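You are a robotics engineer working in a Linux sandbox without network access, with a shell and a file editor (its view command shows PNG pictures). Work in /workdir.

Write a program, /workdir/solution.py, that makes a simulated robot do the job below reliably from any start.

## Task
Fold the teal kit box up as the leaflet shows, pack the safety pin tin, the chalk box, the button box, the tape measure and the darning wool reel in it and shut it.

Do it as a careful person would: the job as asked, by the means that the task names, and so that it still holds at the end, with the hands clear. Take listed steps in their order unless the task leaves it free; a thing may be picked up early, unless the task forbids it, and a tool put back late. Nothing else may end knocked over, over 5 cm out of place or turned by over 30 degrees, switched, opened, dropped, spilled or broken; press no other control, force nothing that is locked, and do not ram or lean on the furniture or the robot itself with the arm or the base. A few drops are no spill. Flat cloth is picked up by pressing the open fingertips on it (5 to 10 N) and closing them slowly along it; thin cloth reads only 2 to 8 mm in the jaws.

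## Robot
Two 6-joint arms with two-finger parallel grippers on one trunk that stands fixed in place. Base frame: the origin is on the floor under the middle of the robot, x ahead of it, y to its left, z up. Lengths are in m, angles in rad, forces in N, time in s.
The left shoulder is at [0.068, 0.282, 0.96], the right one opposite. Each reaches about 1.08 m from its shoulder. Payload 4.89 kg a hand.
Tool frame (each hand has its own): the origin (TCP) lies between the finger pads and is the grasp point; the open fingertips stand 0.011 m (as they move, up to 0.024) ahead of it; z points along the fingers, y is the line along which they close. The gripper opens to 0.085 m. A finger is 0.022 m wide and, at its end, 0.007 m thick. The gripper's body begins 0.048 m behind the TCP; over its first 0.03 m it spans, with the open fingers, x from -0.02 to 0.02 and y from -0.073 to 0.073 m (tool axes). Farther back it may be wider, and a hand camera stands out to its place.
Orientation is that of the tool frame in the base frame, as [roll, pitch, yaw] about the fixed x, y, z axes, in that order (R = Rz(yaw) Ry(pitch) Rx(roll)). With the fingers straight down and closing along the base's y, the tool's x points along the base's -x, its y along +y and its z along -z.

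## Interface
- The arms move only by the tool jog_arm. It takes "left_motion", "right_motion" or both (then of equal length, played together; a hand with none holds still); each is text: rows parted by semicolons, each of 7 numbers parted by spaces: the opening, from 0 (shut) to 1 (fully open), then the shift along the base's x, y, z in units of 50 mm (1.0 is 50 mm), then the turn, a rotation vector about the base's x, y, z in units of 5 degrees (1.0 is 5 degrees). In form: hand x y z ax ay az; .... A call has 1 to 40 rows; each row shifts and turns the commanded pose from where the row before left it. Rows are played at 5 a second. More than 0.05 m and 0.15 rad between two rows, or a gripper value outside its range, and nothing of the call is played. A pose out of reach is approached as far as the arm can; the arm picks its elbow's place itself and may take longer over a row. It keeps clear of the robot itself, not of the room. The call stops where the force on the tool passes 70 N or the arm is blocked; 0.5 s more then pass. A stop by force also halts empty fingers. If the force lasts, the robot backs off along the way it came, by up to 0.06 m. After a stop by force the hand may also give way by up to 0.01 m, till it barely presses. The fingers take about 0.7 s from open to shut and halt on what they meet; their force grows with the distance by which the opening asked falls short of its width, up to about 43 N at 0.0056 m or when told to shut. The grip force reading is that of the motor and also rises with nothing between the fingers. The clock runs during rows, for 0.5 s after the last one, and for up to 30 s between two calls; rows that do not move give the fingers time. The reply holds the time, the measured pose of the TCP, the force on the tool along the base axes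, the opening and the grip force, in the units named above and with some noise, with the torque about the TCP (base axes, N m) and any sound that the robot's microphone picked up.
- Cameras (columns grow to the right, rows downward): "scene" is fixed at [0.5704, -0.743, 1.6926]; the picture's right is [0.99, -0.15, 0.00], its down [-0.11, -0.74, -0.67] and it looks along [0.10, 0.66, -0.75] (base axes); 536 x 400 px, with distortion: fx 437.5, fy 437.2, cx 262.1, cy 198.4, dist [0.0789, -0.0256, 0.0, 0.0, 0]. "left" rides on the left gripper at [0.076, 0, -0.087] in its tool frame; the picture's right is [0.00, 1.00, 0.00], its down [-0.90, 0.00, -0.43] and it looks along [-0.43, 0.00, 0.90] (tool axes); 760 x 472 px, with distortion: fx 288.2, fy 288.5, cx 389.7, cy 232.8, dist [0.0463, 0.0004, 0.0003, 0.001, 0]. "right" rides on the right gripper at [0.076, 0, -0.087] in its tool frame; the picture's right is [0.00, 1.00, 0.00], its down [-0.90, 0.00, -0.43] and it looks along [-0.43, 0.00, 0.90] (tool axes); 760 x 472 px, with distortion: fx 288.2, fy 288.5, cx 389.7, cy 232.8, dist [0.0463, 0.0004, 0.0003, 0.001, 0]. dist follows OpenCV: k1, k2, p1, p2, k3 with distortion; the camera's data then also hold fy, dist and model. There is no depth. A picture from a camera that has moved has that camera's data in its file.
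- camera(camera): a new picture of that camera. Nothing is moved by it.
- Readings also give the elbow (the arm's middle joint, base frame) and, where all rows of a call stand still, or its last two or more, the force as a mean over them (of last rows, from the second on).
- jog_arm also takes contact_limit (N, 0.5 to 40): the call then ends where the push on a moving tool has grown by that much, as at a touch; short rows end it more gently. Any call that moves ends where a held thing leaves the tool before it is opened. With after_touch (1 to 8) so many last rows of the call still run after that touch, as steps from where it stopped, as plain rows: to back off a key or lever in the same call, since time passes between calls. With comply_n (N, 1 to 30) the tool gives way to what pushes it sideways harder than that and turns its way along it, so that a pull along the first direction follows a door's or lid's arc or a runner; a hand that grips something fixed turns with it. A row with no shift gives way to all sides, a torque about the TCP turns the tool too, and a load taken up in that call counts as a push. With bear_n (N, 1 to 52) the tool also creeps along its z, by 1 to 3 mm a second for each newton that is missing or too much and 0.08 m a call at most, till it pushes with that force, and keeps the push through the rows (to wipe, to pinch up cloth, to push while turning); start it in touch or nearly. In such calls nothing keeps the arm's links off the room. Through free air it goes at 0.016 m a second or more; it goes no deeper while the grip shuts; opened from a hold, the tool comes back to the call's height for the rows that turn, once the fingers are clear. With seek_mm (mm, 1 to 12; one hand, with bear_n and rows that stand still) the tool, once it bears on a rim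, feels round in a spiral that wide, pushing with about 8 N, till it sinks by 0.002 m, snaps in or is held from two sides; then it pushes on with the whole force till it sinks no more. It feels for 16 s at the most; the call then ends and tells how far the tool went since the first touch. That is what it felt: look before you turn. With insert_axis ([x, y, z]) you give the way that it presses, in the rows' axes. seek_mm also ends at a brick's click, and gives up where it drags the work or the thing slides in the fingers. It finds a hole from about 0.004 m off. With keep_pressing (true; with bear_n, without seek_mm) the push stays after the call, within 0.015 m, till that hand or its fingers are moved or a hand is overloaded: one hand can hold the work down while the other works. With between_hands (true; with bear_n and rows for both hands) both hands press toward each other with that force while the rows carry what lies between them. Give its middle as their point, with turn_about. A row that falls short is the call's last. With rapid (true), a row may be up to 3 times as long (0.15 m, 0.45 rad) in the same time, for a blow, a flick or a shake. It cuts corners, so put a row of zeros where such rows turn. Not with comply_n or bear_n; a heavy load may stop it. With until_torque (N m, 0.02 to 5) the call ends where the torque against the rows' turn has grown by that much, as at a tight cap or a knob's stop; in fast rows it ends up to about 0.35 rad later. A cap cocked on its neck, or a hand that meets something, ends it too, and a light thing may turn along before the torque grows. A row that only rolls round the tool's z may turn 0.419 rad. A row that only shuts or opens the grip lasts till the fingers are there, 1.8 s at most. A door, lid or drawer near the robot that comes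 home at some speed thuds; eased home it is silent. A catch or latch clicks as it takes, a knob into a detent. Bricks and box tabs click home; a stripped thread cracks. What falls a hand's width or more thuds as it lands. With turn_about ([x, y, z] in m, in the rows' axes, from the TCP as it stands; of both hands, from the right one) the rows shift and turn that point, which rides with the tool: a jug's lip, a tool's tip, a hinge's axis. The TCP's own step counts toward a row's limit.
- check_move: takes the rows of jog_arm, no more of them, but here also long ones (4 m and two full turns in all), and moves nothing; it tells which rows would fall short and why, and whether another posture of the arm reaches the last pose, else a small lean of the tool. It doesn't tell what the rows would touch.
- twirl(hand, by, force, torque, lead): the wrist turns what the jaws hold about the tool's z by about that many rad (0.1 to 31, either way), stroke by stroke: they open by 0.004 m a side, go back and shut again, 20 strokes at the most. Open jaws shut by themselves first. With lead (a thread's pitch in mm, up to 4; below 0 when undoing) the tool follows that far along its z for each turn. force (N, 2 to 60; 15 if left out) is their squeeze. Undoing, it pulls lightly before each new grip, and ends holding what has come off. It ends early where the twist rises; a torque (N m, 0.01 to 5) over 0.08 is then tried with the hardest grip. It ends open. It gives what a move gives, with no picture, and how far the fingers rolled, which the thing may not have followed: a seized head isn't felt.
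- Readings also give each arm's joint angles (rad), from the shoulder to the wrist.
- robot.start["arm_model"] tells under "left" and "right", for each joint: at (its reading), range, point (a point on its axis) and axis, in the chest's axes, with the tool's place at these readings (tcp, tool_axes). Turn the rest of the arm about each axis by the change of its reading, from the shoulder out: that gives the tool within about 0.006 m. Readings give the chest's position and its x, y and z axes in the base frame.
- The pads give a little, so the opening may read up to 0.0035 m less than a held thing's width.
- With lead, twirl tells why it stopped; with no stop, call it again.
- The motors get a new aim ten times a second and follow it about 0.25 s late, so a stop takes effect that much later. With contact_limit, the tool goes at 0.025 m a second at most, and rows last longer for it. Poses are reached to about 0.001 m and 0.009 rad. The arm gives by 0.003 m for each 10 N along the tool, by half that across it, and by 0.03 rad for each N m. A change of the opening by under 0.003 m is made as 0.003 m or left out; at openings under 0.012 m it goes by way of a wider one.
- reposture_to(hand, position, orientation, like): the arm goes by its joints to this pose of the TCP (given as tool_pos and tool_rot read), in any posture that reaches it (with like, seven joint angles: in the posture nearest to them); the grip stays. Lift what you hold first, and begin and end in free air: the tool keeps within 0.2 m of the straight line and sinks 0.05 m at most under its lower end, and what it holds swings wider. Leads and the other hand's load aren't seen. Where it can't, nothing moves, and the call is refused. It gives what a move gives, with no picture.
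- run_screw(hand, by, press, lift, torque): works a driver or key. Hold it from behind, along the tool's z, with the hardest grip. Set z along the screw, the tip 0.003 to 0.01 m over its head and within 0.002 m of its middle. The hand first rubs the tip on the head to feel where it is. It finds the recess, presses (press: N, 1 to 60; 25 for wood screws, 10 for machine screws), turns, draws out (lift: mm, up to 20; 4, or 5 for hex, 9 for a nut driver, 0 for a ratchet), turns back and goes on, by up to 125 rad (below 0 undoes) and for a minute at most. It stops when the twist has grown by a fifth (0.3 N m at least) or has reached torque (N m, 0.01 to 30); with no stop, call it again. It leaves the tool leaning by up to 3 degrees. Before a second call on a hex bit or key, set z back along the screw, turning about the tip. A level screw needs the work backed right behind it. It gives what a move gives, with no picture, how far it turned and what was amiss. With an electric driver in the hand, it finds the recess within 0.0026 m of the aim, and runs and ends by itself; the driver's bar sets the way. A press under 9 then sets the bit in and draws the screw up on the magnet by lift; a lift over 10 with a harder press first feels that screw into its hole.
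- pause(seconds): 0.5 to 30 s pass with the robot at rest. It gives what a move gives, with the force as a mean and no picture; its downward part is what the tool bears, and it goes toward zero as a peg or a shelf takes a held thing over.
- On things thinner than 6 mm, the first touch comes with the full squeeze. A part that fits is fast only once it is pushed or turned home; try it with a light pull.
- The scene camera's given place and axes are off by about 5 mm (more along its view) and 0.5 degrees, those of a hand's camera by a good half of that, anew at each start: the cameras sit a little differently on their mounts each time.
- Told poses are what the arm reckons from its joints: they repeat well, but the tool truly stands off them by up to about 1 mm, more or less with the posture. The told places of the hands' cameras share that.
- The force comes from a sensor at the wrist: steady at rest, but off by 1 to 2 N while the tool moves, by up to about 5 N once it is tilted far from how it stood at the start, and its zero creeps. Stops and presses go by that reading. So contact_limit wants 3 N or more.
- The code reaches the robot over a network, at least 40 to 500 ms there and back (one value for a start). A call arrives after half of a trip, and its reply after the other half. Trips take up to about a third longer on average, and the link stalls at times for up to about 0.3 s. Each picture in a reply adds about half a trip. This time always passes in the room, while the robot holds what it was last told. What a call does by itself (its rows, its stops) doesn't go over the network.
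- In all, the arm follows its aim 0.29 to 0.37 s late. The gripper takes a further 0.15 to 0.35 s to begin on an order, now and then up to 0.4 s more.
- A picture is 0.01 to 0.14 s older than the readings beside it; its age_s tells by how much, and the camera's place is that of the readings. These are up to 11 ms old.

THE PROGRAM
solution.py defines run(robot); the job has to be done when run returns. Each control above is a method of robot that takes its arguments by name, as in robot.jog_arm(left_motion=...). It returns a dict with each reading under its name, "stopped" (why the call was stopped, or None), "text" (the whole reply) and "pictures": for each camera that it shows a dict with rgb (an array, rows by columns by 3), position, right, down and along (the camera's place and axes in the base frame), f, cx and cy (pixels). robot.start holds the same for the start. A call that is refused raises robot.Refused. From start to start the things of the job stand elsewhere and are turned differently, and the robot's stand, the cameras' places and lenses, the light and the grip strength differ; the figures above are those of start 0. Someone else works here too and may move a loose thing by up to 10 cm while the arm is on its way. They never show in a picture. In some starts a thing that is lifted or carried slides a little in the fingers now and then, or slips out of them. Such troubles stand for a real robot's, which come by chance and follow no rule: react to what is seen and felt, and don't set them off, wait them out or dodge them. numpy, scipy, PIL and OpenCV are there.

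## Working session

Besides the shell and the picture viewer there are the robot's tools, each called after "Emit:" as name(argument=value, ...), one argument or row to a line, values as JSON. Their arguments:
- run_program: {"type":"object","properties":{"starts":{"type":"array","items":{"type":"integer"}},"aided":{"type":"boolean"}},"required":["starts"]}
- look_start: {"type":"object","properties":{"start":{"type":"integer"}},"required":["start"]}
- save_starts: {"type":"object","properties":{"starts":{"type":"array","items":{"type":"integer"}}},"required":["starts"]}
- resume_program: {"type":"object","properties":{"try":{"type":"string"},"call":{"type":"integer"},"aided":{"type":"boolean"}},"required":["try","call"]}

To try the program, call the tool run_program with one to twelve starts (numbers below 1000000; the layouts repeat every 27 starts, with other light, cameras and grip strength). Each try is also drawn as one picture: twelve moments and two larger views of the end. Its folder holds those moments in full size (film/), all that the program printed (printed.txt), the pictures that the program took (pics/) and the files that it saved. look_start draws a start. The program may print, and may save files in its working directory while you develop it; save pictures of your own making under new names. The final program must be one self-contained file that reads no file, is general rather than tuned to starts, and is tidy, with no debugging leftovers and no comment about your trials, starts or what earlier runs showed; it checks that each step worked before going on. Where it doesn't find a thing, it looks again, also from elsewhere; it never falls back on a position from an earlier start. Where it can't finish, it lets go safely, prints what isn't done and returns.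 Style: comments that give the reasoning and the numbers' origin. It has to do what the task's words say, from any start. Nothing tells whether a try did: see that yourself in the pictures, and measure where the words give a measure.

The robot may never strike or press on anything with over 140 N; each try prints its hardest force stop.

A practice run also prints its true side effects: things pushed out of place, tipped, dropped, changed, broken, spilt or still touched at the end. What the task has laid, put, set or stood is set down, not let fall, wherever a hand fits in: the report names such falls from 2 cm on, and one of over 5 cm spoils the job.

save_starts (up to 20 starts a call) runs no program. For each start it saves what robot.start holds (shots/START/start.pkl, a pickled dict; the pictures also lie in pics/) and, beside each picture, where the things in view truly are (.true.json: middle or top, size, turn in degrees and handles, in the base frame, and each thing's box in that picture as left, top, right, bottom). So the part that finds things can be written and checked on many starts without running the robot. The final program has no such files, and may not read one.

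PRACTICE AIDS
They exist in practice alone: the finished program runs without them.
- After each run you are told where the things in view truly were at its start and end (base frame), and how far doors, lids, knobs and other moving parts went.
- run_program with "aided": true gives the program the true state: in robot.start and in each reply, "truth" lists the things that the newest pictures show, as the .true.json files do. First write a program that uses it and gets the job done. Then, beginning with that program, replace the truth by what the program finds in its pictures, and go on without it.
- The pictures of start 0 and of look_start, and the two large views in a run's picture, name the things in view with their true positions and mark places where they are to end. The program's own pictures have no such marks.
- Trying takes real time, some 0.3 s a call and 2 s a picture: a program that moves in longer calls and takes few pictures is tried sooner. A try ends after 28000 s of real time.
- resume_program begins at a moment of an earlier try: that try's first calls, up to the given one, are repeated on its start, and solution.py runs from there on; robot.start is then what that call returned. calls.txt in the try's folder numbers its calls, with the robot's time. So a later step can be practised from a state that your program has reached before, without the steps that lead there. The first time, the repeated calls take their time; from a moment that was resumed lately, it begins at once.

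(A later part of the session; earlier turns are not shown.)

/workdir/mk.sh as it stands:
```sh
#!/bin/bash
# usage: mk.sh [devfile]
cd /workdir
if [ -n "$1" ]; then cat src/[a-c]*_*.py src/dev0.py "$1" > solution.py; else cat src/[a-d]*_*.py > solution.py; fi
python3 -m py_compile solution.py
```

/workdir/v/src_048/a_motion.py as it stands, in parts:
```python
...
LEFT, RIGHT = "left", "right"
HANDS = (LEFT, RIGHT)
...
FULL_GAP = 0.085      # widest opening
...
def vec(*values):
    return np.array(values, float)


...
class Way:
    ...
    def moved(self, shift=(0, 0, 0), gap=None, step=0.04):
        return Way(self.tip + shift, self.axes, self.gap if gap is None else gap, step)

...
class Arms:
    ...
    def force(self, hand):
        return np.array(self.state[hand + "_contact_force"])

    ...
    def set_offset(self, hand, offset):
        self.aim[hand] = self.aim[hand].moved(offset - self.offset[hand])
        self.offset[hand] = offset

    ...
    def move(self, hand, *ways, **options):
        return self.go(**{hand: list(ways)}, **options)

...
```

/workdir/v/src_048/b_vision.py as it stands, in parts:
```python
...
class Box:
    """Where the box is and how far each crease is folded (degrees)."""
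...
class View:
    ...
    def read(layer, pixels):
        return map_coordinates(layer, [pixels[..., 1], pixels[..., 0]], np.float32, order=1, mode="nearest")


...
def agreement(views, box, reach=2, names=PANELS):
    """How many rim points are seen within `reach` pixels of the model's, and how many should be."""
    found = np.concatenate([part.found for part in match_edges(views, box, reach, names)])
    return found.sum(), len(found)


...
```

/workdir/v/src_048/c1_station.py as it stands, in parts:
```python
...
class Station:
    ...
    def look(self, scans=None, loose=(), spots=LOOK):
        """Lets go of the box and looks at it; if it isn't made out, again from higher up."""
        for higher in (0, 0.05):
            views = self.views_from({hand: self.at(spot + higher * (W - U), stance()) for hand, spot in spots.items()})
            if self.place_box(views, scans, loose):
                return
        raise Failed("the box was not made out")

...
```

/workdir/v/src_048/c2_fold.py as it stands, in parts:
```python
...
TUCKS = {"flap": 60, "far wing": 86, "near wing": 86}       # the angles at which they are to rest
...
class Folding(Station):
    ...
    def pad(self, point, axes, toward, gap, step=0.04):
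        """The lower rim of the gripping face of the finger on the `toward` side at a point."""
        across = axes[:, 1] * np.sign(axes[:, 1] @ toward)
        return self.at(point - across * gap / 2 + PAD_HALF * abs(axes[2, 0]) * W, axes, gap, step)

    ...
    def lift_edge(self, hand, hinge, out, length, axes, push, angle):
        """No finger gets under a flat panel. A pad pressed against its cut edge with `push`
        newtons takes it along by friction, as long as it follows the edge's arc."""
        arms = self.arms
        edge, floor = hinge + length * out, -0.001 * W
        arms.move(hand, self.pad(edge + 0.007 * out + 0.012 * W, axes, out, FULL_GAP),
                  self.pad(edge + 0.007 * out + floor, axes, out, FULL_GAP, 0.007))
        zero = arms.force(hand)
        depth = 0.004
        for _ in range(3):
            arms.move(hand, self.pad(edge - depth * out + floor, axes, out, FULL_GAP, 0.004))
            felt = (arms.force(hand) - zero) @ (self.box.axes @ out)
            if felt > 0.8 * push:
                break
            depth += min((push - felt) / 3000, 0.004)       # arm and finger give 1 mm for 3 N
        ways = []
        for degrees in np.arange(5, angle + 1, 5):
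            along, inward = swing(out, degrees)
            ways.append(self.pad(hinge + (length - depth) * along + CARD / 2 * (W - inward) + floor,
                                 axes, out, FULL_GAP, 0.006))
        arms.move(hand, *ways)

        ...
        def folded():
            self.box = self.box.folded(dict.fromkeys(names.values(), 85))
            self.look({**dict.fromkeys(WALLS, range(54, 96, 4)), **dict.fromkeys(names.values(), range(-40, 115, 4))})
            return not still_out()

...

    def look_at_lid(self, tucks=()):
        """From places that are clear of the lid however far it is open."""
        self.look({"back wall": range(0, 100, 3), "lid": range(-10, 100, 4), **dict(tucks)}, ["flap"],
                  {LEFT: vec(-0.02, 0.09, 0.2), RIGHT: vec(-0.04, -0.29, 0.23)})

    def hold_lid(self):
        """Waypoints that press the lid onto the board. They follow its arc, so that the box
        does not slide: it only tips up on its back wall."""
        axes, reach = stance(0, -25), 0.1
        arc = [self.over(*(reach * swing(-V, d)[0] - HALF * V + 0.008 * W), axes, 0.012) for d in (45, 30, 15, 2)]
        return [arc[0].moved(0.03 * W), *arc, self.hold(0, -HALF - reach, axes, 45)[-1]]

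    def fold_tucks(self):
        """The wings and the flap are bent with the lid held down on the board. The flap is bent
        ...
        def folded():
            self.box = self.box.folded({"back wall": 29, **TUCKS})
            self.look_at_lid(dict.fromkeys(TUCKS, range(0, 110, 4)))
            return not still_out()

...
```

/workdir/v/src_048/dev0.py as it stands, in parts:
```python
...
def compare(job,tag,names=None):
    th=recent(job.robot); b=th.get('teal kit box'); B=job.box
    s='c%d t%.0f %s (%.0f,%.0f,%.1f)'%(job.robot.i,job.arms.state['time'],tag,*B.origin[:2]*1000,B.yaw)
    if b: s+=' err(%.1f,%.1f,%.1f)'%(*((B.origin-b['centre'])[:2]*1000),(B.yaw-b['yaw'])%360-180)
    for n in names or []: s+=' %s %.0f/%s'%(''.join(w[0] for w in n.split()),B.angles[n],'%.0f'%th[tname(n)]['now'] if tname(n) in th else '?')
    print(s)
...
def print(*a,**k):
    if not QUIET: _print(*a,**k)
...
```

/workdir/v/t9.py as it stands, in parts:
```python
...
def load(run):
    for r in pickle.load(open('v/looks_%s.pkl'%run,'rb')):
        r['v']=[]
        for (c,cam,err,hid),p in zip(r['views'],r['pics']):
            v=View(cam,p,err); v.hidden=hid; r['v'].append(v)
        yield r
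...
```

```bash
cd /workdir && python3 - <<'E'
p='src/c2_fold.py'; s=open(p).read()
old=s[s.index('        arms = self.arms\n        edge, floor = hinge + length * out'):s.index('        ways = []\n        for degrees in np.arange(5, angle + 1, 5):')]
new='''        arms, edge = self.arms, hinge + length * out
        arms.move(hand, self.pad(edge + 0.007 * out + 0.012 * W, axes, out, FULL_GAP))
        # The pad's rounded rim rides up over the edge unless it stands on the board.
        zero = arms.force(hand)
        for sunk in (0.001, 0.002, 0.003, 0.004):
            arms.move(hand, self.pad(edge + 0.007 * out - sunk * W, axes, out, FULL_GAP, 0.007))
            if (arms.force(hand) - zero)[2] > 1.5:
                break
        depth = 0.004
        for _ in range(3):
            arms.move(hand, self.pad(edge - depth * out - sunk * W, axes, out, FULL_GAP, 0.004))
            felt = (arms.force(hand) - zero) @ (self.box.axes @ out)
            if felt > 0.8 * push:
                break
            depth += min((push - felt) / 3000, 0.004)       # arm and finger give 1 mm for 3 N
'''
s=s.replace(old,new)
s=s.replace("CARD / 2 * (W - inward) + floor,\n","CARD / 2 * (W - inward) - 0.001 * W,\n")
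old=s[s.index('    def look_at_lid('):s.index('    def hold_lid(')]
new='''    def look_at_lid(self, tucks=(), behind=0.29):
        """From places that are clear of the lid however far it is open."""
        self.look({"back wall": range(0, 100, 3), "lid": range(-10, 100, 4), **dict(tucks)}, ["flap"],
                  {LEFT: vec(-0.02, 0.09, 0.2), RIGHT: vec(-0.04, -behind, 0.23)})

'''
s=s.replace(old,new)
old='''            self.box = self.box.folded({"back wall": 29, **TUCKS})
            self.look_at_lid(dict.fromkeys(TUCKS, range(0, 110, 4)))
'''
new='''            self.box = self.box.folded({"back wall": 29, "lid": 1, **TUCKS})
            # The flap should now stand upright 0.28 m behind the middle. Edge-on it shows no
            # rims by which to tell, so it is looked at from farther back.
            self.look_at_lid(dict.fromkeys(TUCKS, range(0, 110, 4)), behind=0.37)
'''
assert old in s
s=s.replace(old,new)
open(p,'w').write(s)
E
diff v/src_048/c2_fold.py src/c2_fold.py
cat > v/dev126.py <<'E'
RESUME=[]
class Dev(Packing):
    def place_box(self,views,scans=None,loose=()):
        ok=super().place_box(views,scans,loose)
        if scans or not ok:
            compare(self,'%d/%d'%agreement(views,self.box)+('' if ok else ' NOFIT'),list({**(scans or {}),**dict.fromkeys(loose)}))
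            print([(a,*map(int,agreement(views,self.box.folded({'flap':a}),names=['flap']))) for a in range(0,110,8)])
        return ok
    first=True
    def insist(self,act,worked,c):
        print('worked',worked()); super().insist(act,worked,c)
def dev(robot):
    import pickle
    S=pickle.load(open('/workdir/v/rp_049_start126_106.pkl','rb'))
    j=Dev(robot); a=j.arms; j.errors=S['errors']
    for h in HANDS: a.set_offset(h,j.errors[h][6:]); a.aim[h]=a.aim[h].moved(gap=0)
    j.box=Box((.6814,.0306,.9097),-0.4,{**S['box'][2],'lid':8})
    j.fold_tucks()
E
./mk.sh v/dev126.py
```

```text
50,53c50,52
<         arms = self.arms
<         edge, floor = hinge + length * out, -0.001 * W
<         arms.move(hand, self.pad(edge + 0.007 * out + 0.012 * W, axes, out, FULL_GAP),
<                   self.pad(edge + 0.007 * out + floor, axes, out, FULL_GAP, 0.007))
---
>         arms, edge = self.arms, hinge + length * out
>         arms.move(hand, self.pad(edge + 0.007 * out + 0.012 * W, axes, out, FULL_GAP))
>         # The pad's rounded rim rides up over the edge unless it stands on the board.
54a54,57
>         for sunk in (0.001, 0.002, 0.003, 0.004):
>             arms.move(hand, self.pad(edge + 0.007 * out - sunk * W, axes, out, FULL_GAP, 0.007))
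>             if (arms.force(hand) - zero)[2] > 1.5:
>                 break
57c60
<             arms.move(hand, self.pad(edge - depth * out + floor, axes, out, FULL_GAP, 0.004))
---
>             arms.move(hand, self.pad(edge - depth * out - sunk * W, axes, out, FULL_GAP, 0.004))
65c68
<             ways.append(self.pad(hinge + (length - depth) * along + CARD / 2 * (W - inward) + floor,
---
>             ways.append(self.pad(hinge + (length - depth) * along + CARD / 2 * (W - inward) - 0.001 * W,
337c340
<     def look_at_lid(self, tucks=()):
---
>     def look_at_lid(self, tucks=(), behind=0.29):
340c343
<                   {LEFT: vec(-0.02, 0.09, 0.2), RIGHT: vec(-0.04, -0.29, 0.23)})
---
>                   {LEFT: vec(-0.02, 0.09, 0.2), RIGHT: vec(-0.04, -behind, 0.23)})
366,367c369,372
<             self.box = self.box.folded({"back wall": 29, **TUCKS})
<             self.look_at_lid(dict.fromkeys(TUCKS, range(0, 110, 4)))
---
>             self.box = self.box.folded({"back wall": 29, "lid": 1, **TUCKS})
>             # The flap should now stand upright 0.28 m behind the middle. Edge-on it shows no
>             # rims by which to tell, so it is looked at from farther back.
>             self.look_at_lid(dict.fromkeys(TUCKS, range(0, 110, 4)), behind=0.37)
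```

Emit:
resume_program(
  try="048_start126",
  call=132,
  aided=true,
)

```text
start 126: the program ran to its end; ended at 463 s after 20 calls; force stops 0; side effects: none; picture: runs/052_start126/film.png
truly, at the start (base frame, m): teal kit box middle [0.715, 0.031, 0.91], turned 180.0 degrees; safety pin tin middle [0.715, 0.325, 0.918], turned -86.0 degrees; teal kit box inside top [0.715, 0.03, 0.912], turned 180.0 degrees; chalk box middle [0.63, 0.325, 0.917], turned -93.0 degrees; button box middle [0.67, -0.405, 0.918], turned -85.0 degrees; tape measure middle [0.8, 0.325, 0.918], turned -90.0 degrees; darning wool reel middle [0.77, -0.405, 0.919], turned -90.0 degrees; teal kit box right lid wing middle [0.612, -0.193, 0.91], turned to 0.0 degrees (shut 90.0, open 0.0); teal kit box right front ear middle [0.602, 0.144, 0.91], turned to -0.0 degrees (shut 90.0, open 0.0); teal kit box right back ear middle [0.602, -0.081, 0.91], turned to 0.0 degrees (shut 90.0, open 0.0); teal kit box lid middle [0.715, -0.19, 0.91], turned to 0.0 degrees (shut 90.0, open 0.0); teal kit box lid flap middle [0.715, -0.293, 0.91], turned to 0.0 degrees (shut 90.0, open 0.0); teal kit box right side middle [0.602, 0.031, 0.91], turned to -0.0 degrees (shut 90.0, open 0.0); teal kit box back wall middle [0.715, -0.082, 0.91], turned to -0.0 degrees (shut 90.0, open 0.0); teal kit box wall top middle [0.715, 0.175, 0.91], turned to -0.0 degrees (shut 90.0, open 0.0); teal kit box front wall middle [0.715, 0.145, 0.91], turned to -0.0 degrees (shut 90.0, open 0.0)
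truly, at the end (base frame, m): teal kit box middle [0.684, 0.031, 0.91], turned 179.0 degrees; safety pin tin middle [0.717, 0.325, 0.918], turned -86.0 degrees; teal kit box inside top [0.684, 0.029, 0.912], turned 179.0 degrees; chalk box middle [0.632, 0.325, 0.917], turned -93.0 degrees; button box middle [0.671, -0.405, 0.918], turned -85.0 degrees; tape measure middle [0.802, 0.325, 0.918], turned -90.0 degrees; darning wool reel middle [0.771, -0.405, 0.919], turned -90.0 degrees; teal kit box lid flap middle [0.681, -0.243, 1.04], turned to 59.5 degrees (shut 90.0, open 0.0); teal kit box wall top middle [0.685, 0.114, 0.963], turned to 93.4 degrees (shut 90.0, open 0.0); teal kit box front wall middle [0.685, 0.118, 0.937], turned to 89.5 degrees (shut 90.0, open 0.0); teal kit box inner wall middle [0.685, 0.111, 0.937], turned to 85.8 degrees (shut 90.0, open 0.0); teal kit box left front ear middle [0.742, 0.114, 0.937], turned to 89.6 degrees (shut 90.0, open 0.0); teal kit box right side middle [0.598, 0.032, 0.937], turned to 89.6 degrees (shut 90.0, open 0.0); teal kit box left side middle [0.771, 0.03, 0.937], turned to 89.6 degrees (shut 90.0, open 0.0); teal kit box right lid wing middle [0.599, -0.165, 0.996], turned to 85.6 degrees (shut 90.0, open 0.0); teal kit box lid middle [0.682, -0.173, 0.976], turned to 3.4 degrees (shut 90.0, open 0.0)
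truly, parts that move: teal kit box right lid wing turns from 90 (shut) to 0 (open) degrees: 0 at the start, 0 to 147.4 on the way, 85.6 at the end; teal kit box right front ear turns from 90 (shut) to 0 (open) degrees: -0 at the start, -0 to -0 on the way, -0 at the end; teal kit box right back ear turns from 90 (shut) to 0 (open) degrees: 0 at the start, 0 to 84.5 on the way, 84 at the end; teal kit box lid turns from 90 (shut) to 0 (open) degrees: 0 at the start, 0 to 3.4 on the way, 3.4 at the end; teal kit box lid flap turns from 90 (shut) to 0 (open) degrees: 0 at the start, 0 to 104.2 on the way, 59.5 at the end; teal kit box right side turns from 90 (shut) to 0 (open) degrees: -0 at the start, -0 to 89.6 on the way, 89.6 at the end; teal kit box back wall turns from 90 (shut) to 0 (open) degrees: -0 at the start, -0 to 30 on the way, 27.3 at the end; teal kit box wall top turns from 90 (shut) to 0 (open) degrees: -0 at the start, -0 to 93.4 on the way, 93.4 at the end
c3 t410 398/470 (684,30,-0.5) err(0.8,-0.6,0.5) bw 28/? l 2/3 f 1/0 fw 86/? nw 86/86
[(0, 37, 37), (8, 11, 34), (16, 6, 35), (24, 2, 32), (32, 0, 30), (40, 0, 55), (48, 0, 61), (56, 0, 61), (64, 1, 63), (72, 1, 66), (80, 1, 65), (88, 4, 60), (96, 4, 34), (104, 1, 31)]
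worked False
c20 t462 430/498 (685,31,-0.6) err(1.0,-0.2,0.4) bw 27/? l 3/3 f 59/60 fw 86/? nw 86/86
[(0, 0, 39), (8, 1, 36), (16, 3, 36), (24, 3, 33), (32, 30, 33), (40, 29, 53), (48, 35, 62), (56, 62, 62), (64, 37, 65), (72, 33, 67), (80, 31, 66), (88, 33, 60), (96, 33, 34), (104, 30, 32)]
== call 20 end
```

```bash
cd /workdir && cp v/src_048/dev.py src/dev.py && ./mk.sh && awk 'length>120' solution.py | wc -l && python3 -m pyflakes solution.py 2>&1 | head; grep -n -i "start \|run_program\|truth\|debug" solution.py | head; cp solution.py v/solution_final_b.py; md5sum solution.py
```

```text
0
python3.13: No module named pyflakes
443:                flat = start + np.arange(0.003, length - 0.002, spacing)[:, None] * along
959:        start = self.aside(way(first), 0.012 * out, step=0.015)
1102:        start = way(0, 6, 20, gap=0, clear=0.008, step=0.015)
1254:        start = way(np.clip(self.box.angles["back wall"] - 6, 15, 28), 0, 0.15, 0.02, 0.04)
e5c924543b2d718b2ccab5157bcfadbe  solution.py
```

Emit:
run_program(
  starts=[216,217,219,220,221,222,223,225,231,234,238,242],
)

```text
start 216: the program ran to its end; ended at 667 s after 327 calls; force stops 0; side effects: none; picture: runs/053_start216/film.png
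truly, at the start (base frame, m): teal kit box middle [0.715, 0.032, 0.91], turned 180.0 degrees; safety pin tin middle [0.715, 0.325, 0.918], turned -86.0 degrees; teal kit box inside top [0.715, 0.03, 0.912], turned 180.0 degrees; chalk box middle [0.63, 0.325, 0.917], turned -93.0 degrees; button box middle [0.67, -0.405, 0.918], turned -85.0 degrees; tape measure middle [0.8, 0.325, 0.918], turned -90.0 degrees; darning wool reel middle [0.77, -0.405, 0.919], turned -90.0 degrees; teal kit box right front ear middle [0.602, 0.144, 0.91], turned to -0.0 degrees (shut 90.0, open 0.0); teal kit box right lid wing middle [0.612, -0.193, 0.91], turned to 0.0 degrees (shut 90.0, open 0.0); teal kit box inner wall middle [0.715, 0.204, 0.91], turned to -0.0 degrees (shut 90.0, open 0.0); teal kit box right back ear middle [0.602, -0.081, 0.91], turned to 0.0 degrees (shut 90.0, open 0.0); teal kit box wall top middle [0.715, 0.175, 0.91], turned to -0.0 degrees (shut 90.0, open 0.0); teal kit box front wall middle [0.715, 0.145, 0.91], turned to -0.0 degrees (shut 90.0, open 0.0); teal kit box lid flap middle [0.715, -0.293, 0.91], turned to 0.0 degrees (shut 90.0, open 0.0); teal kit box lid middle [0.715, -0.19, 0.91], turned to 0.0 degrees (shut 90.0, open 0.0); teal kit box right side middle [0.602, 0.032, 0.91], turned to -0.0 degrees (shut 90.0, open 0.0)
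truly, at the end (base frame, m): teal kit box middle [0.68, 0.032, 0.91], turned -179.0 degrees; teal kit box wall top middle [0.678, 0.115, 0.963], turned to 93.7 degrees (shut 90.0, open 0.0); teal kit box front wall middle [0.678, 0.119, 0.937], turned to 89.5 degrees (shut 90.0, open 0.0); teal kit box right front ear middle [0.621, 0.114, 0.937], turned to 89.6 degrees (shut 90.0, open 0.0); teal kit box lid flap middle [0.678, 0.108, 0.941], turned to 85.9 degrees (shut 90.0, open 0.0); teal kit box inner wall middle [0.678, 0.112, 0.937], turned to 86.8 degrees (shut 90.0, open 0.0); teal kit box back wall middle [0.681, -0.056, 0.937], turned to 87.6 degrees (shut 90.0, open 0.0); teal kit box lid middle [0.68, 0.025, 0.963], turned to 92.6 degrees (shut 90.0, open 0.0); teal kit box right back ear middle [0.624, -0.053, 0.937], turned to 89.5 degrees (shut 90.0, open 0.0); teal kit box right lid wing middle [0.597, 0.027, 0.943], turned to 88.0 degrees (shut 90.0, open 0.0); teal kit box right side middle [0.593, 0.03, 0.937], turned to 89.6 degrees (shut 90.0, open 0.0); teal kit box left lid wing middle [0.763, 0.03, 0.943], turned to 88.0 degrees (shut 90.0, open 0.0); teal kit box left side middle [0.766, 0.034, 0.937], turned to 89.6 degrees (shut 90.0, open 0.0); black project board middle [0.717, -0.04, 0.904], turned -90.0 degrees; leaflet middle [1.014, -0.012, 1.037], turned -81.0 degrees; clothes brush middle [0.91, 0.46, 0.918], turned -176.0 degrees
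truly, parts that move: teal kit box right front ear turns from 90 (shut) to 0 (open) degrees: -0 at the start, -49 to 148.2 on the way, 89.6 at the end; teal kit box right lid wing turns from 90 (shut) to 0 (open) degrees: 0 at the start, 0 to 145.3 on the way, 88 at the end; teal kit box inner wall turns from 90 (shut) to 0 (open) degrees: -0 at the start, -0 to 109.3 on the way, 86.8 at the end; teal kit box right back ear turns from 90 (shut) to 0 (open) degrees: 0 at the start, -49 to 146.3 on the way, 89.5 at the end; teal kit box wall top turns from 90 (shut) to 0 (open) degrees: -0 at the start, -0 to 97.8 on the way, 93.7 at the end; teal kit box front wall turns from 90 (shut) to 0 (open) degrees: -0 at the start, -0 to 90.5 on the way, 89.5 at the end; teal kit box lid flap turns from 90 (shut) to 0 (open) degrees: 0 at the start, 0 to 107.5 on the way, 85.9 at the end; teal kit box lid turns from 90 (shut) to 0 (open) degrees: 0 at the start, -0.1 to 92.6 on the way, 92.6 at the end
The box is folded, packed and shut.

start 217: the program ran to its end; ended at 679 s after 333 calls; force stops 0; side effects: none; picture: runs/053_start217/film.png
truly, at the start (base frame, m): teal kit box middle [0.765, -0.019, 0.91], turned 180.0 degrees; safety pin tin middle [0.765, 0.275, 0.918], turned -86.0 degrees; teal kit box inside top [0.765, -0.02, 0.912], turned 180.0 degrees; chalk box middle [0.68, 0.275, 0.917], turned -93.0 degrees; button box middle [0.72, -0.455, 0.918], turned -85.0 degrees; tape measure middle [0.85, 0.275, 0.918], turned -90.0 degrees; darning wool reel middle [0.82, -0.455, 0.919], turned -90.0 degrees; teal kit box right front ear middle [0.652, 0.094, 0.91], turned to -0.0 degrees (shut 90.0, open 0.0); teal kit box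 right side middle [0.652, -0.019, 0.91], turned to -0.0 degrees (shut 90.0, open 0.0); teal kit box inner wall middle [0.765, 0.154, 0.91], turned to -0.0 degrees (shut 90.0, open 0.0); teal kit box wall top middle [0.765, 0.125, 0.91], turned to -0.0 degrees (shut 90.0, open 0.0); teal kit box front wall middle [0.765, 0.095, 0.91], turned to -0.0 degrees (shut 90.0, open 0.0); teal kit box right back ear middle [0.652, -0.131, 0.91], turned to 0.0 degrees (shut 90.0, open 0.0); teal kit box right lid wing middle [0.662, -0.243, 0.91], turned to 0.0 degrees (shut 90.0, open 0.0); black project board middle [0.765, -0.09, 0.904], turned -90.0 degrees; teal kit box left front ear middle [0.878, 0.094, 0.91], turned to -0.0 degrees (shut 90.0, open 0.0)
truly, at the end (base frame, m): teal kit box middle [0.728, -0.02, 0.91], turned -179.0 degrees; teal kit box wall top middle [0.726, 0.064, 0.963], turned to 93.8 degrees (shut 90.0, open 0.0); teal kit box front wall middle [0.726, 0.067, 0.937], turned to 89.5 degrees (shut 90.0, open 0.0); teal kit box right front ear middle [0.669, 0.063, 0.937], turned to 89.6 degrees (shut 90.0, open 0.0); teal kit box lid flap middle [0.727, 0.056, 0.941], turned to 86.9 degrees (shut 90.0, open 0.0); teal kit box inner wall middle [0.726, 0.06, 0.937], turned to 85.6 degrees (shut 90.0, open 0.0); teal kit box back wall middle [0.73, -0.107, 0.937], turned to 87.6 degrees (shut 90.0, open 0.0); teal kit box right back ear middle [0.672, -0.104, 0.937], turned to 89.5 degrees (shut 90.0, open 0.0); teal kit box lid middle [0.728, -0.027, 0.963], turned to 92.5 degrees (shut 90.0, open 0.0); teal kit box right lid wing middle [0.645, -0.025, 0.943], turned to 88.0 degrees (shut 90.0, open 0.0); teal kit box right side middle [0.641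, -0.021, 0.937], turned to 89.8 degrees (shut 90.0, open 0.0); teal kit box left lid wing middle [0.811, -0.022, 0.943], turned to 88.0 degrees (shut 90.0, open 0.0); teal kit box left side middle [0.814, -0.018, 0.937], turned to 89.8 degrees (shut 90.0, open 0.0); black project board middle [0.766, -0.09, 0.904], turned -90.0 degrees; leaflet middle [1.071, 0.018, 1.037], turned -85.0 degrees; clothes brush middle [0.96, 0.41, 0.918], turned -176.0 degrees
truly, parts that move: teal kit box right front ear turns from 90 (shut) to 0 (open) degrees: -0 at the start, -50.3 to 146.7 on the way, 89.6 at the end; teal kit box right side turns from 90 (shut) to 0 (open) degrees: -0 at the start, -0 to 152.5 on the way, 89.8 at the end; teal kit box inner wall turns from 90 (shut) to 0 (open) degrees: -0 at the start, -0 to 108.3 on the way, 85.6 at the end; teal kit box wall top turns from 90 (shut) to 0 (open) degrees: -0 at the start, -0 to 96 on the way, 93.8 at the end; teal kit box front wall turns from 90 (shut) to 0 (open) degrees: -0 at the start, -0 to 90.7 on the way, 89.5 at the end; teal kit box right back ear turns from 90 (shut) to 0 (open) degrees: 0 at the start, -50.2 to 147.6 on the way, 89.5 at the end; teal kit box right lid wing turns from 90 (shut) to 0 (open) degrees: 0 at the start, 0 to 147.8 on the way, 88 at the end; teal kit box left front ear turns from 90 (shut) to 0 (open) degrees: -0 at the start, -52.9 to 147.1 on the way, 89.6 at the end
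The box is folded, packed and shut.

start 219: the program ran to its end; ended at 680 s after 331 calls; force stops 0; side effects: none; picture: runs/053_start219/film.png
truly, at the start (base frame, m): teal kit box middle [0.765, 0.081, 0.91], turned 180.0 degrees; safety pin tin middle [0.765, 0.375, 0.918], turned -86.0 degrees; teal kit box inside top [0.765, 0.08, 0.912], turned 180.0 degrees; chalk box middle [0.68, 0.375, 0.917], turned -93.0 degrees; button box middle [0.72, -0.355, 0.918], turned -85.0 degrees; tape measure middle [0.85, 0.375, 0.918], turned -90.0 degrees; darning wool reel middle [0.82, -0.355, 0.919], turned -90.0 degrees; teal kit box right lid wing middle [0.662, -0.143, 0.91], turned to 0.0 degrees (shut 90.0, open 0.0); teal kit box right back ear middle [0.652, -0.031, 0.91], turned to 0.0 degrees (shut 90.0, open 0.0); teal kit box right front ear middle [0.652, 0.194, 0.91], turned to -0.0 degrees (shut 90.0, open 0.0); teal kit box lid middle [0.765, -0.14, 0.91], turned to 0.0 degrees (shut 90.0, open 0.0); teal kit box lid flap middle [0.765, -0.243, 0.91], turned to 0.0 degrees (shut 90.0, open 0.0); teal kit box back wall middle [0.765, -0.032, 0.91], turned to -0.0 degrees (shut 90.0, open 0.0); teal kit box right side middle [0.652, 0.081, 0.91], turned to -0.0 degrees (shut 90.0, open 0.0); black project board middle [0.765, 0.01, 0.904], turned -90.0 degrees; teal kit box inner wall middle [0.765, 0.254, 0.91], turned to -0.0 degrees (shut 90.0, open 0.0)
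truly, at the end (base frame, m): teal kit box middle [0.726, 0.083, 0.91], turned -180.0 degrees; teal kit box wall top middle [0.726, 0.166, 0.964], turned to 79.0 degrees (shut 90.0, open 0.0); teal kit box lid flap middle [0.726, 0.158, 0.942], turned to 86.9 degrees (shut 90.0, open 0.0); teal kit box front wall middle [0.726, 0.169, 0.937], turned to 89.6 degrees (shut 90.0, open 0.0); teal kit box right front ear middle [0.669, 0.166, 0.937], turned to 89.6 degrees (shut 90.0, open 0.0); teal kit box inner wall middle [0.726, 0.163, 0.939], turned to 100.8 degrees (shut 90.0, open 0.0); teal kit box back wall middle [0.727, -0.005, 0.937], turned to 87.6 degrees (shut 90.0, open 0.0); teal kit box lid middle [0.726, 0.075, 0.964], turned to 92.1 degrees (shut 90.0, open 0.0); teal kit box right back ear middle [0.669, -0.001, 0.937], turned to 89.4 degrees (shut 90.0, open 0.0); teal kit box right lid wing middle [0.644, 0.079, 0.943], turned to 87.9 degrees (shut 90.0, open 0.0); teal kit box right side middle [0.639, 0.082, 0.937], turned to 89.2 degrees (shut 90.0, open 0.0); teal kit box left lid wing middle [0.809, 0.079, 0.943], turned to 87.9 degrees (shut 90.0, open 0.0); teal kit box left side middle [0.813, 0.083, 0.937], turned to 89.3 degrees (shut 90.0, open 0.0); black project board middle [0.767, 0.01, 0.904], turned -90.0 degrees; leaflet middle [1.064, 0.033, 1.037], turned -85.0 degrees; clothes brush middle [0.96, 0.51, 0.918], turned -176.0 degrees
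truly, parts that move: teal kit box right lid wing turns from 90 (shut) to 0 (open) degrees: 0 at the start, 0 to 147 on the way, 87.9 at the end; teal kit box right back ear turns from 90 (shut) to 0 (open) degrees: 0 at the start, -48.2 to 147.6 on the way, 89.4 at the end; teal kit box right front ear turns from 90 (shut) to 0 (open) degrees: -0 at the start, -48.2 to 147.8 on the way, 89.6 at the end; teal kit box lid turns from 90 (shut) to 0 (open) degrees: 0 at the start, 0 to 92.1 on the way, 92.1 at the end; teal kit box lid flap turns from 90 (shut) to 0 (open) degrees: 0 at the start, -0.6 to 107.8 on the way, 86.9 at the end; teal kit box back wall turns from 90 (shut) to 0 (open) degrees: -0 at the start, -0 to 90.5 on the way, 87.6 at the end; teal kit box right side turns from 90 (shut) to 0 (open) degrees: -0 at the start, -0 to 152 on the way, 89.2 at the end; teal kit box inner wall turns from 90 (shut) to 0 (open) degrees: -0 at the start, -0 to 122.3 on the way, 100.8 at the end
The box is folded, packed and shut.

start 220: the program ran to its end; ended at 771 s after 329 calls; force stops 0; side effects: none; picture: runs/053_start220/film.png
truly, at the start (base frame, m): teal kit box middle [0.715, 0.031, 0.91], turned 180.0 degrees; safety pin tin middle [0.715, 0.325, 0.918], turned -86.0 degrees; teal kit box inside top [0.715, 0.03, 0.912], turned 180.0 degrees; chalk box middle [0.63, 0.325, 0.917], turned -93.0 degrees; button box middle [0.67, -0.405, 0.918], turned -85.0 degrees; tape measure middle [0.8, 0.325, 0.918], turned -90.0 degrees; darning wool reel middle [0.77, -0.405, 0.919], turned -90.0 degrees; teal kit box right lid wing middle [0.612, -0.193, 0.91], turned to 0.0 degrees (shut 90.0, open 0.0); teal kit box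 right back ear middle [0.602, -0.081, 0.91], turned to 0.0 degrees (shut 90.0, open 0.0); teal kit box right front ear middle [0.602, 0.144, 0.91], turned to -0.0 degrees (shut 90.0, open 0.0); teal kit box lid middle [0.715, -0.19, 0.91], turned to 0.0 degrees (shut 90.0, open 0.0); teal kit box back wall middle [0.715, -0.082, 0.91], turned to -0.0 degrees (shut 90.0, open 0.0); teal kit box right side middle [0.602, 0.031, 0.91], turned to -0.0 degrees (shut 90.0, open 0.0); black project board middle [0.715, -0.04, 0.904], turned -90.0 degrees; teal kit box lid flap middle [0.715, -0.293, 0.91], turned to 0.0 degrees (shut 90.0, open 0.0); teal kit box inner wall middle [0.715, 0.204, 0.91], turned to -0.0 degrees (shut 90.0, open 0.0)
truly, at the end (base frame, m): teal kit box middle [0.679, 0.032, 0.91], turned -179.0 degrees; teal kit box wall top middle [0.678, 0.115, 0.963], turned to 93.4 degrees (shut 90.0, open 0.0); teal kit box front wall middle [0.678, 0.119, 0.937], turned to 89.5 degrees (shut 90.0, open 0.0); teal kit box right front ear middle [0.621, 0.115, 0.937], turned to 89.6 degrees (shut 90.0, open 0.0); teal kit box lid flap middle [0.678, 0.107, 0.941], turned to 87.4 degrees (shut 90.0, open 0.0); teal kit box inner wall middle [0.678, 0.112, 0.937], turned to 85.8 degrees (shut 90.0, open 0.0); teal kit box back wall middle [0.68, -0.056, 0.937], turned to 87.8 degrees (shut 90.0, open 0.0); teal kit box right back ear middle [0.623, -0.052, 0.937], turned to 89.5 degrees (shut 90.0, open 0.0); teal kit box lid middle [0.679, 0.025, 0.963], turned to 92.4 degrees (shut 90.0, open 0.0); teal kit box right lid wing middle [0.597, 0.027, 0.943], turned to 88.0 degrees (shut 90.0, open 0.0); teal kit box right side middle [0.593, 0.031, 0.937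], turned to 89.7 degrees (shut 90.0, open 0.0); teal kit box left lid wing middle [0.762, 0.029, 0.943], turned to 88.0 degrees (shut 90.0, open 0.0); teal kit box left side middle [0.766, 0.033, 0.937], turned to 89.7 degrees (shut 90.0, open 0.0); black project board middle [0.717, -0.04, 0.904], turned -90.0 degrees; leaflet middle [0.992, 0.032, 1.037], turned -90.0 degrees; clothes brush middle [0.91, 0.46, 0.918], turned -176.0 degrees
truly, parts that move: teal kit box right lid wing turns from 90 (shut) to 0 (open) degrees: 0 at the start, 0 to 146 on the way, 88 at the end; teal kit box right back ear turns from 90 (shut) to 0 (open) degrees: 0 at the start, -53.6 to 147.1 on the way, 89.5 at the end; teal kit box right front ear turns from 90 (shut) to 0 (open) degrees: -0 at the start, -53.7 to 145.4 on the way, 89.6 at the end; teal kit box lid turns from 90 (shut) to 0 (open) degrees: 0 at the start, -0.1 to 92.4 on the way, 92.4 at the end; teal kit box back wall turns from 90 (shut) to 0 (open) degrees: -0 at the start, -0 to 90.5 on the way, 87.8 at the end; teal kit box right side turns from 90 (shut) to 0 (open) degrees: -0 at the start, -0 to 153.5 on the way, 89.7 at the end; teal kit box lid flap turns from 90 (shut) to 0 (open) degrees: 0 at the start, -0.2 to 109.1 on the way, 87.4 at the end; teal kit box inner wall turns from 90 (shut) to 0 (open) degrees: -0 at the start, -0 to 109.1 on the way, 85.8 at the end
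The box is folded, packed and shut.

start 221: the program ran to its end; ended at 631 s after 328 calls; force stops 0; side effects: none; picture: runs/053_start221/film.png
truly, at the start (base frame, m): teal kit box middle [0.765, 0.031, 0.91], turned 180.0 degrees; safety pin tin middle [0.765, 0.325, 0.918], turned -86.0 degrees; teal kit box inside top [0.765, 0.03, 0.912], turned 180.0 degrees; chalk box middle [0.68, 0.325, 0.917], turned -93.0 degrees; button box middle [0.72, -0.405, 0.918], turned -85.0 degrees; tape measure middle [0.85, 0.325, 0.918], turned -90.0 degrees; darning wool reel middle [0.82, -0.405, 0.919], turned -90.0 degrees; teal kit box right lid wing middle [0.662, -0.193, 0.91], turned to 0.0 degrees (shut 90.0, open 0.0); teal kit box right back ear middle [0.652, -0.081, 0.91], turned to 0.0 degrees (shut 90.0, open 0.0); teal kit box right side middle [0.652, 0.031, 0.91], turned to -0.0 degrees (shut 90.0, open 0.0); teal kit box lid middle [0.765, -0.19, 0.91], turned to 0.0 degrees (shut 90.0, open 0.0); teal kit box back wall middle [0.765, -0.082, 0.91], turned to -0.0 degrees (shut 90.0, open 0.0); teal kit box lid flap middle [0.765, -0.293, 0.91], turned to 0.0 degrees (shut 90.0, open 0.0); black project board middle [0.765, -0.04, 0.904], turned -90.0 degrees; teal kit box right front ear middle [0.652, 0.144, 0.91], turned to -0.0 degrees (shut 90.0, open 0.0); teal kit box left lid wing middle [0.868, -0.193, 0.91], turned to 0.0 degrees (shut 90.0, open 0.0)
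truly, at the end (base frame, m): teal kit box middle [0.726, 0.029, 0.91], turned 180.0 degrees; teal kit box wall top middle [0.726, 0.113, 0.963], turned to 94.8 degrees (shut 90.0, open 0.0); teal kit box front wall middle [0.726, 0.116, 0.937], turned to 89.5 degrees (shut 90.0, open 0.0); teal kit box lid flap middle [0.726, 0.105, 0.941], turned to 85.9 degrees (shut 90.0, open 0.0); teal kit box right front ear middle [0.669, 0.113, 0.937], turned to 89.6 degrees (shut 90.0, open 0.0); teal kit box inner wall middle [0.726, 0.11, 0.937], turned to 85.7 degrees (shut 90.0, open 0.0); teal kit box back wall middle [0.726, -0.058, 0.937], turned to 87.6 degrees (shut 90.0, open 0.0); teal kit box right back ear middle [0.669, -0.054, 0.937], turned to 89.5 degrees (shut 90.0, open 0.0); teal kit box lid middle [0.726, 0.022, 0.963], turned to 92.6 degrees (shut 90.0, open 0.0); teal kit box right lid wing middle [0.644, 0.026, 0.943], turned to 88.0 degrees (shut 90.0, open 0.0); teal kit box right side middle [0.64, 0.029, 0.937], turned to 89.8 degrees (shut 90.0, open 0.0); teal kit box left side middle [0.813, 0.029, 0.937], turned to 89.8 degrees (shut 90.0, open 0.0); black project board middle [0.767, -0.041, 0.904], turned -90.0 degrees; leaflet middle [1.068, 0.061, 1.037], turned -97.0 degrees; clothes brush middle [0.96, 0.46, 0.918], turned -176.0 degrees
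truly, parts that move: teal kit box right lid wing turns from 90 (shut) to 0 (open) degrees: 0 at the start, 0 to 147.6 on the way, 88 at the end; teal kit box right back ear turns from 90 (shut) to 0 (open) degrees: 0 at the start, -49.7 to 146.6 on the way, 89.5 at the end; teal kit box right side turns from 90 (shut) to 0 (open) degrees: -0 at the start, -0 to 152.4 on the way, 89.8 at the end; teal kit box lid turns from 90 (shut) to 0 (open) degrees: 0 at the start, -0.1 to 92.6 on the way, 92.6 at the end; teal kit box back wall turns from 90 (shut) to 0 (open) degrees: -0 at the start, -0 to 90.5 on the way, 87.6 at the end; teal kit box lid flap turns from 90 (shut) to 0 (open) degrees: 0 at the start, -0.4 to 106.7 on the way, 85.9 at the end; teal kit box right front ear turns from 90 (shut) to 0 (open) degrees: -0 at the start, -49.8 to 146.7 on the way, 89.6 at the end; teal kit box left lid wing turns from 90 (shut) to 0 (open) degrees: 0 at the start, 0 to 147.3 on the way, 85 at the end
The box is folded, packed and shut.

start 222: the program ran to its end; ended at 657 s after 346 calls; force stops 0; side effects: none; picture: runs/053_start222/film.png
truly, at the start (base frame, m): teal kit box middle [0.715, 0.031, 0.91], turned 180.0 degrees; safety pin tin middle [0.715, 0.325, 0.918], turned -86.0 degrees; teal kit box inside top [0.715, 0.03, 0.912], turned 180.0 degrees; chalk box middle [0.63, 0.325, 0.917], turned -93.0 degrees; button box middle [0.67, -0.405, 0.918], turned -85.0 degrees; tape measure middle [0.8, 0.325, 0.918], turned -90.0 degrees; darning wool reel middle [0.77, -0.405, 0.919], turned -90.0 degrees; teal kit box right lid wing middle [0.612, -0.193, 0.91], turned to 0.0 degrees (shut 90.0, open 0.0); teal kit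 box right back ear middle [0.602, -0.081, 0.91], turned to 0.0 degrees (shut 90.0, open 0.0); teal kit box right front ear middle [0.602, 0.144, 0.91], turned to -0.0 degrees (shut 90.0, open 0.0); teal kit box lid middle [0.715, -0.19, 0.91], turned to 0.0 degrees (shut 90.0, open 0.0); teal kit box lid flap middle [0.715, -0.293, 0.91], turned to 0.0 degrees (shut 90.0, open 0.0); teal kit box inner wall middle [0.715, 0.204, 0.91], turned to -0.0 degrees (shut 90.0, open 0.0); teal kit box back wall middle [0.715, -0.082, 0.91], turned to -0.0 degrees (shut 90.0, open 0.0); teal kit box wall top middle [0.715, 0.175, 0.91], turned to -0.0 degrees (shut 90.0, open 0.0); teal kit box front wall middle [0.715, 0.145, 0.91], turned to -0.0 degrees (shut 90.0, open 0.0)
truly, at the end (base frame, m): teal kit box middle [0.68, 0.031, 0.91], turned 180.0 degrees; teal kit box wall top middle [0.68, 0.114, 0.963], turned to 94.3 degrees (shut 90.0, open 0.0); teal kit box front wall middle [0.68, 0.118, 0.937], turned to 89.5 degrees (shut 90.0, open 0.0); teal kit box lid flap middle [0.68, 0.106, 0.941], turned to 86.5 degrees (shut 90.0, open 0.0); teal kit box right front ear middle [0.622, 0.114, 0.937], turned to 89.6 degrees (shut 90.0, open 0.0); teal kit box inner wall middle [0.68, 0.111, 0.937], turned to 85.5 degrees (shut 90.0, open 0.0); teal kit box back wall middle [0.679, -0.057, 0.937], turned to 87.6 degrees (shut 90.0, open 0.0); teal kit box lid middle [0.68, 0.024, 0.963], turned to 92.6 degrees (shut 90.0, open 0.0); teal kit box right back ear middle [0.622, -0.053, 0.937], turned to 89.5 degrees (shut 90.0, open 0.0); teal kit box right lid wing middle [0.597, 0.027, 0.943], turned to 88.0 degrees (shut 90.0, open 0.0); teal kit box right side middle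 [0.593, 0.031, 0.937], turned to 89.8 degrees (shut 90.0, open 0.0); teal kit box left lid wing middle [0.762, 0.027, 0.943], turned to 88.0 degrees (shut 90.0, open 0.0); teal kit box left side middle [0.766, 0.031, 0.937], turned to 89.8 degrees (shut 90.0, open 0.0); black project board middle [0.717, -0.04, 0.904], turned -90.0 degrees; leaflet middle [1.012, -0.017, 1.037], turned -94.0 degrees; clothes brush middle [0.91, 0.46, 0.918], turned -176.0 degrees
truly, parts that move: teal kit box right lid wing turns from 90 (shut) to 0 (open) degrees: 0 at the start, 0 to 146.8 on the way, 88 at the end; teal kit box right back ear turns from 90 (shut) to 0 (open) degrees: 0 at the start, -53.7 to 146.8 on the way, 89.5 at the end; teal kit box right front ear turns from 90 (shut) to 0 (open) degrees: -0 at the start, -53.8 to 146.6 on the way, 89.6 at the end; teal kit box lid turns from 90 (shut) to 0 (open) degrees: 0 at the start, -0.1 to 92.6 on the way, 92.6 at the end; teal kit box lid flap turns from 90 (shut) to 0 (open) degrees: 0 at the start, -0.7 to 105.1 on the way, 86.5 at the end; teal kit box inner wall turns from 90 (shut) to 0 (open) degrees: -0 at the start, -0 to 109.7 on the way, 85.5 at the end; teal kit box back wall turns from 90 (shut) to 0 (open) degrees: -0 at the start, -0.1 to 90.5 on the way, 87.6 at the end; teal kit box wall top turns from 90 (shut) to 0 (open) degrees: -0 at the start, -0 to 98 on the way, 94.3 at the end
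The box is folded, packed and shut.

start 223: the program ran to its end; ended at 623 s after 346 calls; force stops 0; side effects: none; picture: runs/053_start223/film.png
truly, at the start (base frame, m): teal kit box middle [0.715, 0.031, 0.91], turned 180.0 degrees; safety pin tin middle [0.715, 0.325, 0.918], turned -86.0 degrees; teal kit box inside top [0.715, 0.03, 0.912], turned 180.0 degrees; chalk box middle [0.63, 0.325, 0.917], turned -93.0 degrees; button box middle [0.67, -0.405, 0.918], turned -85.0 degrees; tape measure middle [0.8, 0.325, 0.918], turned -90.0 degrees; darning wool reel middle [0.77, -0.405, 0.919], turned -90.0 degrees; teal kit box right front ear middle [0.602, 0.144, 0.91], turned to -0.0 degrees (shut 90.0, open 0.0); teal kit box right lid wing middle [0.612, -0.193, 0.91], turned to 0.0 degrees (shut 90.0, open 0.0); teal kit box right side middle [0.602, 0.031, 0.91], turned to -0.0 degrees (shut 90.0, open 0.0); teal kit box inner wall middle [0.715, 0.204, 0.91], turned to -0.0 degrees (shut 90.0, open 0.0); teal kit box wall top middle [0.715, 0.175, 0.91], turned to -0.0 degrees (shut 90.0, open 0.0); teal kit box front wall middle [0.715, 0.145, 0.91], turned to -0.0 degrees (shut 90.0, open 0.0); teal kit box right back ear middle [0.602, -0.081, 0.91], turned to 0.0 degrees (shut 90.0, open 0.0); teal kit box lid middle [0.715, -0.19, 0.91], turned to 0.0 degrees (shut 90.0, open 0.0); teal kit box back wall middle [0.715, -0.082, 0.91], turned to -0.0 degrees (shut 90.0, open 0.0)
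truly, at the end (base frame, m): teal kit box middle [0.681, 0.034, 0.91], turned -179.0 degrees; teal kit box wall top middle [0.68, 0.117, 0.963], turned to 90.9 degrees (shut 90.0, open 0.0); teal kit box front wall middle [0.679, 0.121, 0.937], turned to 89.5 degrees (shut 90.0, open 0.0); teal kit box lid flap middle [0.68, 0.109, 0.941], turned to 87.3 degrees (shut 90.0, open 0.0); teal kit box right front ear middle [0.622, 0.116, 0.937], turned to 89.6 degrees (shut 90.0, open 0.0); teal kit box inner wall middle [0.68, 0.114, 0.937], turned to 88.3 degrees (shut 90.0, open 0.0); teal kit box back wall middle [0.682, -0.054, 0.937], turned to 87.7 degrees (shut 90.0, open 0.0); teal kit box lid middle [0.681, 0.027, 0.963], turned to 92.4 degrees (shut 90.0, open 0.0); teal kit box right back ear middle [0.624, -0.05, 0.937], turned to 89.5 degrees (shut 90.0, open 0.0); teal kit box right lid wing middle [0.598, 0.029, 0.943], turned to 88.0 degrees (shut 90.0, open 0.0); teal kit box right side middle [0.594, 0.033, 0.937], turned to 89.4 degrees (shut 90.0, open 0.0); teal kit box left lid wing middle [0.763, 0.031, 0.943], turned to 88.0 degrees (shut 90.0, open 0.0); black project board middle [0.716, -0.04, 0.904], turned -90.0 degrees; teal kit box left side middle [0.767, 0.035, 0.937], turned to 89.4 degrees (shut 90.0, open 0.0); leaflet middle [0.988, 0.013, 1.037], turned -92.0 degrees; clothes brush middle [0.91, 0.46, 0.918], turned -176.0 degrees
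truly, parts that move: teal kit box right front ear turns from 90 (shut) to 0 (open) degrees: -0 at the start, -58.2 to 144.4 on the way, 89.6 at the end; teal kit box right lid wing turns from 90 (shut) to 0 (open) degrees: 0 at the start, 0 to 148.1 on the way, 88 at the end; teal kit box right side turns from 90 (shut) to 0 (open) degrees: -0 at the start, -0 to 154.8 on the way, 89.4 at the end; teal kit box inner wall turns from 90 (shut) to 0 (open) degrees: -0 at the start, -0 to 110.2 on the way, 88.3 at the end; teal kit box wall top turns from 90 (shut) to 0 (open) degrees: -0 at the start, -0 to 92.3 on the way, 90.9 at the end; teal kit box front wall turns from 90 (shut) to 0 (open) degrees: -0 at the start, -0 to 90.7 on the way, 89.5 at the end; teal kit box right back ear turns from 90 (shut) to 0 (open) degrees: 0 at the start, -58.1 to 146.3 on the way, 89.5 at the end; teal kit box lid turns from 90 (shut) to 0 (open) degrees: 0 at the start, -0.1 to 92.4 on the way, 92.4 at the end
The box is folded, packed and shut.

start 225: the program ran to its end; ended at 643 s after 328 calls; force stops 0; side effects: none; picture: runs/053_start225/film.png
truly, at the start (base frame, m): teal kit box middle [0.765, 0.081, 0.91], turned 180.0 degrees; safety pin tin middle [0.765, 0.375, 0.918], turned -86.0 degrees; teal kit box inside top [0.765, 0.08, 0.912], turned 180.0 degrees; chalk box middle [0.68, 0.375, 0.917], turned -93.0 degrees; button box middle [0.72, -0.355, 0.918], turned -85.0 degrees; tape measure middle [0.85, 0.375, 0.918], turned -90.0 degrees; darning wool reel middle [0.82, -0.355, 0.919], turned -90.0 degrees; teal kit box right lid wing middle [0.662, -0.143, 0.91], turned to 0.0 degrees (shut 90.0, open 0.0); teal kit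 box right back ear middle [0.652, -0.031, 0.91], turned to 0.0 degrees (shut 90.0, open 0.0); teal kit box right front ear middle [0.652, 0.194, 0.91], turned to -0.0 degrees (shut 90.0, open 0.0); teal kit box right side middle [0.652, 0.081, 0.91], turned to -0.0 degrees (shut 90.0, open 0.0); teal kit box inner wall middle [0.765, 0.254, 0.91], turned to -0.0 degrees (shut 90.0, open 0.0); teal kit box wall top middle [0.765, 0.225, 0.91], turned to -0.0 degrees (shut 90.0, open 0.0); teal kit box lid middle [0.765, -0.14, 0.91], turned to 0.0 degrees (shut 90.0, open 0.0); teal kit box front wall middle [0.765, 0.195, 0.91], turned to -0.0 degrees (shut 90.0, open 0.0); teal kit box back wall middle [0.765, -0.032, 0.91], turned to -0.0 degrees (shut 90.0, open 0.0)
truly, at the end (base frame, m): teal kit box middle [0.732, 0.084, 0.91], turned -179.0 degrees; teal kit box wall top middle [0.73, 0.168, 0.964], turned to 86.4 degrees (shut 90.0, open 0.0); teal kit box lid flap middle [0.73, 0.16, 0.942], turned to 86.3 degrees (shut 90.0, open 0.0); teal kit box front wall middle [0.73, 0.171, 0.937], turned to 89.5 degrees (shut 90.0, open 0.0); teal kit box right front ear middle [0.673, 0.166, 0.937], turned to 89.6 degrees (shut 90.0, open 0.0); teal kit box inner wall middle [0.73, 0.164, 0.938], turned to 94.0 degrees (shut 90.0, open 0.0); teal kit box back wall middle [0.734, -0.004, 0.937], turned to 87.6 degrees (shut 90.0, open 0.0); teal kit box lid middle [0.732, 0.077, 0.964], turned to 92.3 degrees (shut 90.0, open 0.0); teal kit box right back ear middle [0.677, -0.001, 0.937], turned to 89.6 degrees (shut 90.0, open 0.0); teal kit box right lid wing middle [0.649, 0.078, 0.943], turned to 87.9 degrees (shut 90.0, open 0.0); teal kit box right side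 middle [0.645, 0.082, 0.937], turned to 89.3 degrees (shut 90.0, open 0.0); teal kit box left lid wing middle [0.815, 0.082, 0.943], turned to 87.9 degrees (shut 90.0, open 0.0); black project board middle [0.766, 0.01, 0.904], turned -90.0 degrees; teal kit box left side middle [0.819, 0.086, 0.937], turned to 89.3 degrees (shut 90.0, open 0.0); leaflet middle [1.064, 0.061, 1.037], turned -85.0 degrees; clothes brush middle [0.96, 0.51, 0.918], turned -176.0 degrees
truly, parts that move: teal kit box right lid wing turns from 90 (shut) to 0 (open) degrees: 0 at the start, 0 to 146.7 on the way, 87.9 at the end; teal kit box right back ear turns from 90 (shut) to 0 (open) degrees: 0 at the start, -57.8 to 145.7 on the way, 89.6 at the end; teal kit box right front ear turns from 90 (shut) to 0 (open) degrees: -0 at the start, -57.8 to 145.4 on the way, 89.6 at the end; teal kit box right side turns from 90 (shut) to 0 (open) degrees: -0 at the start, -0 to 154.7 on the way, 89.3 at the end; teal kit box inner wall turns from 90 (shut) to 0 (open) degrees: -0 at the start, -0 to 123.7 on the way, 94 at the end; teal kit box wall top turns from 90 (shut) to 0 (open) degrees: -0 at the start, -0 to 86.7 on the way, 86.4 at the end; teal kit box lid turns from 90 (shut) to 0 (open) degrees: 0 at the start, -0.1 to 92.3 on the way, 92.3 at the end; teal kit box front wall turns from 90 (shut) to 0 (open) degrees: -0 at the start, -0 to 90.6 on the way, 89.5 at the end
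The box is folded, packed and shut.

start 231: the program ran to its end; ended at 641 s after 325 calls; force stops 0; side effects: none; picture: runs/053_start231/film.png
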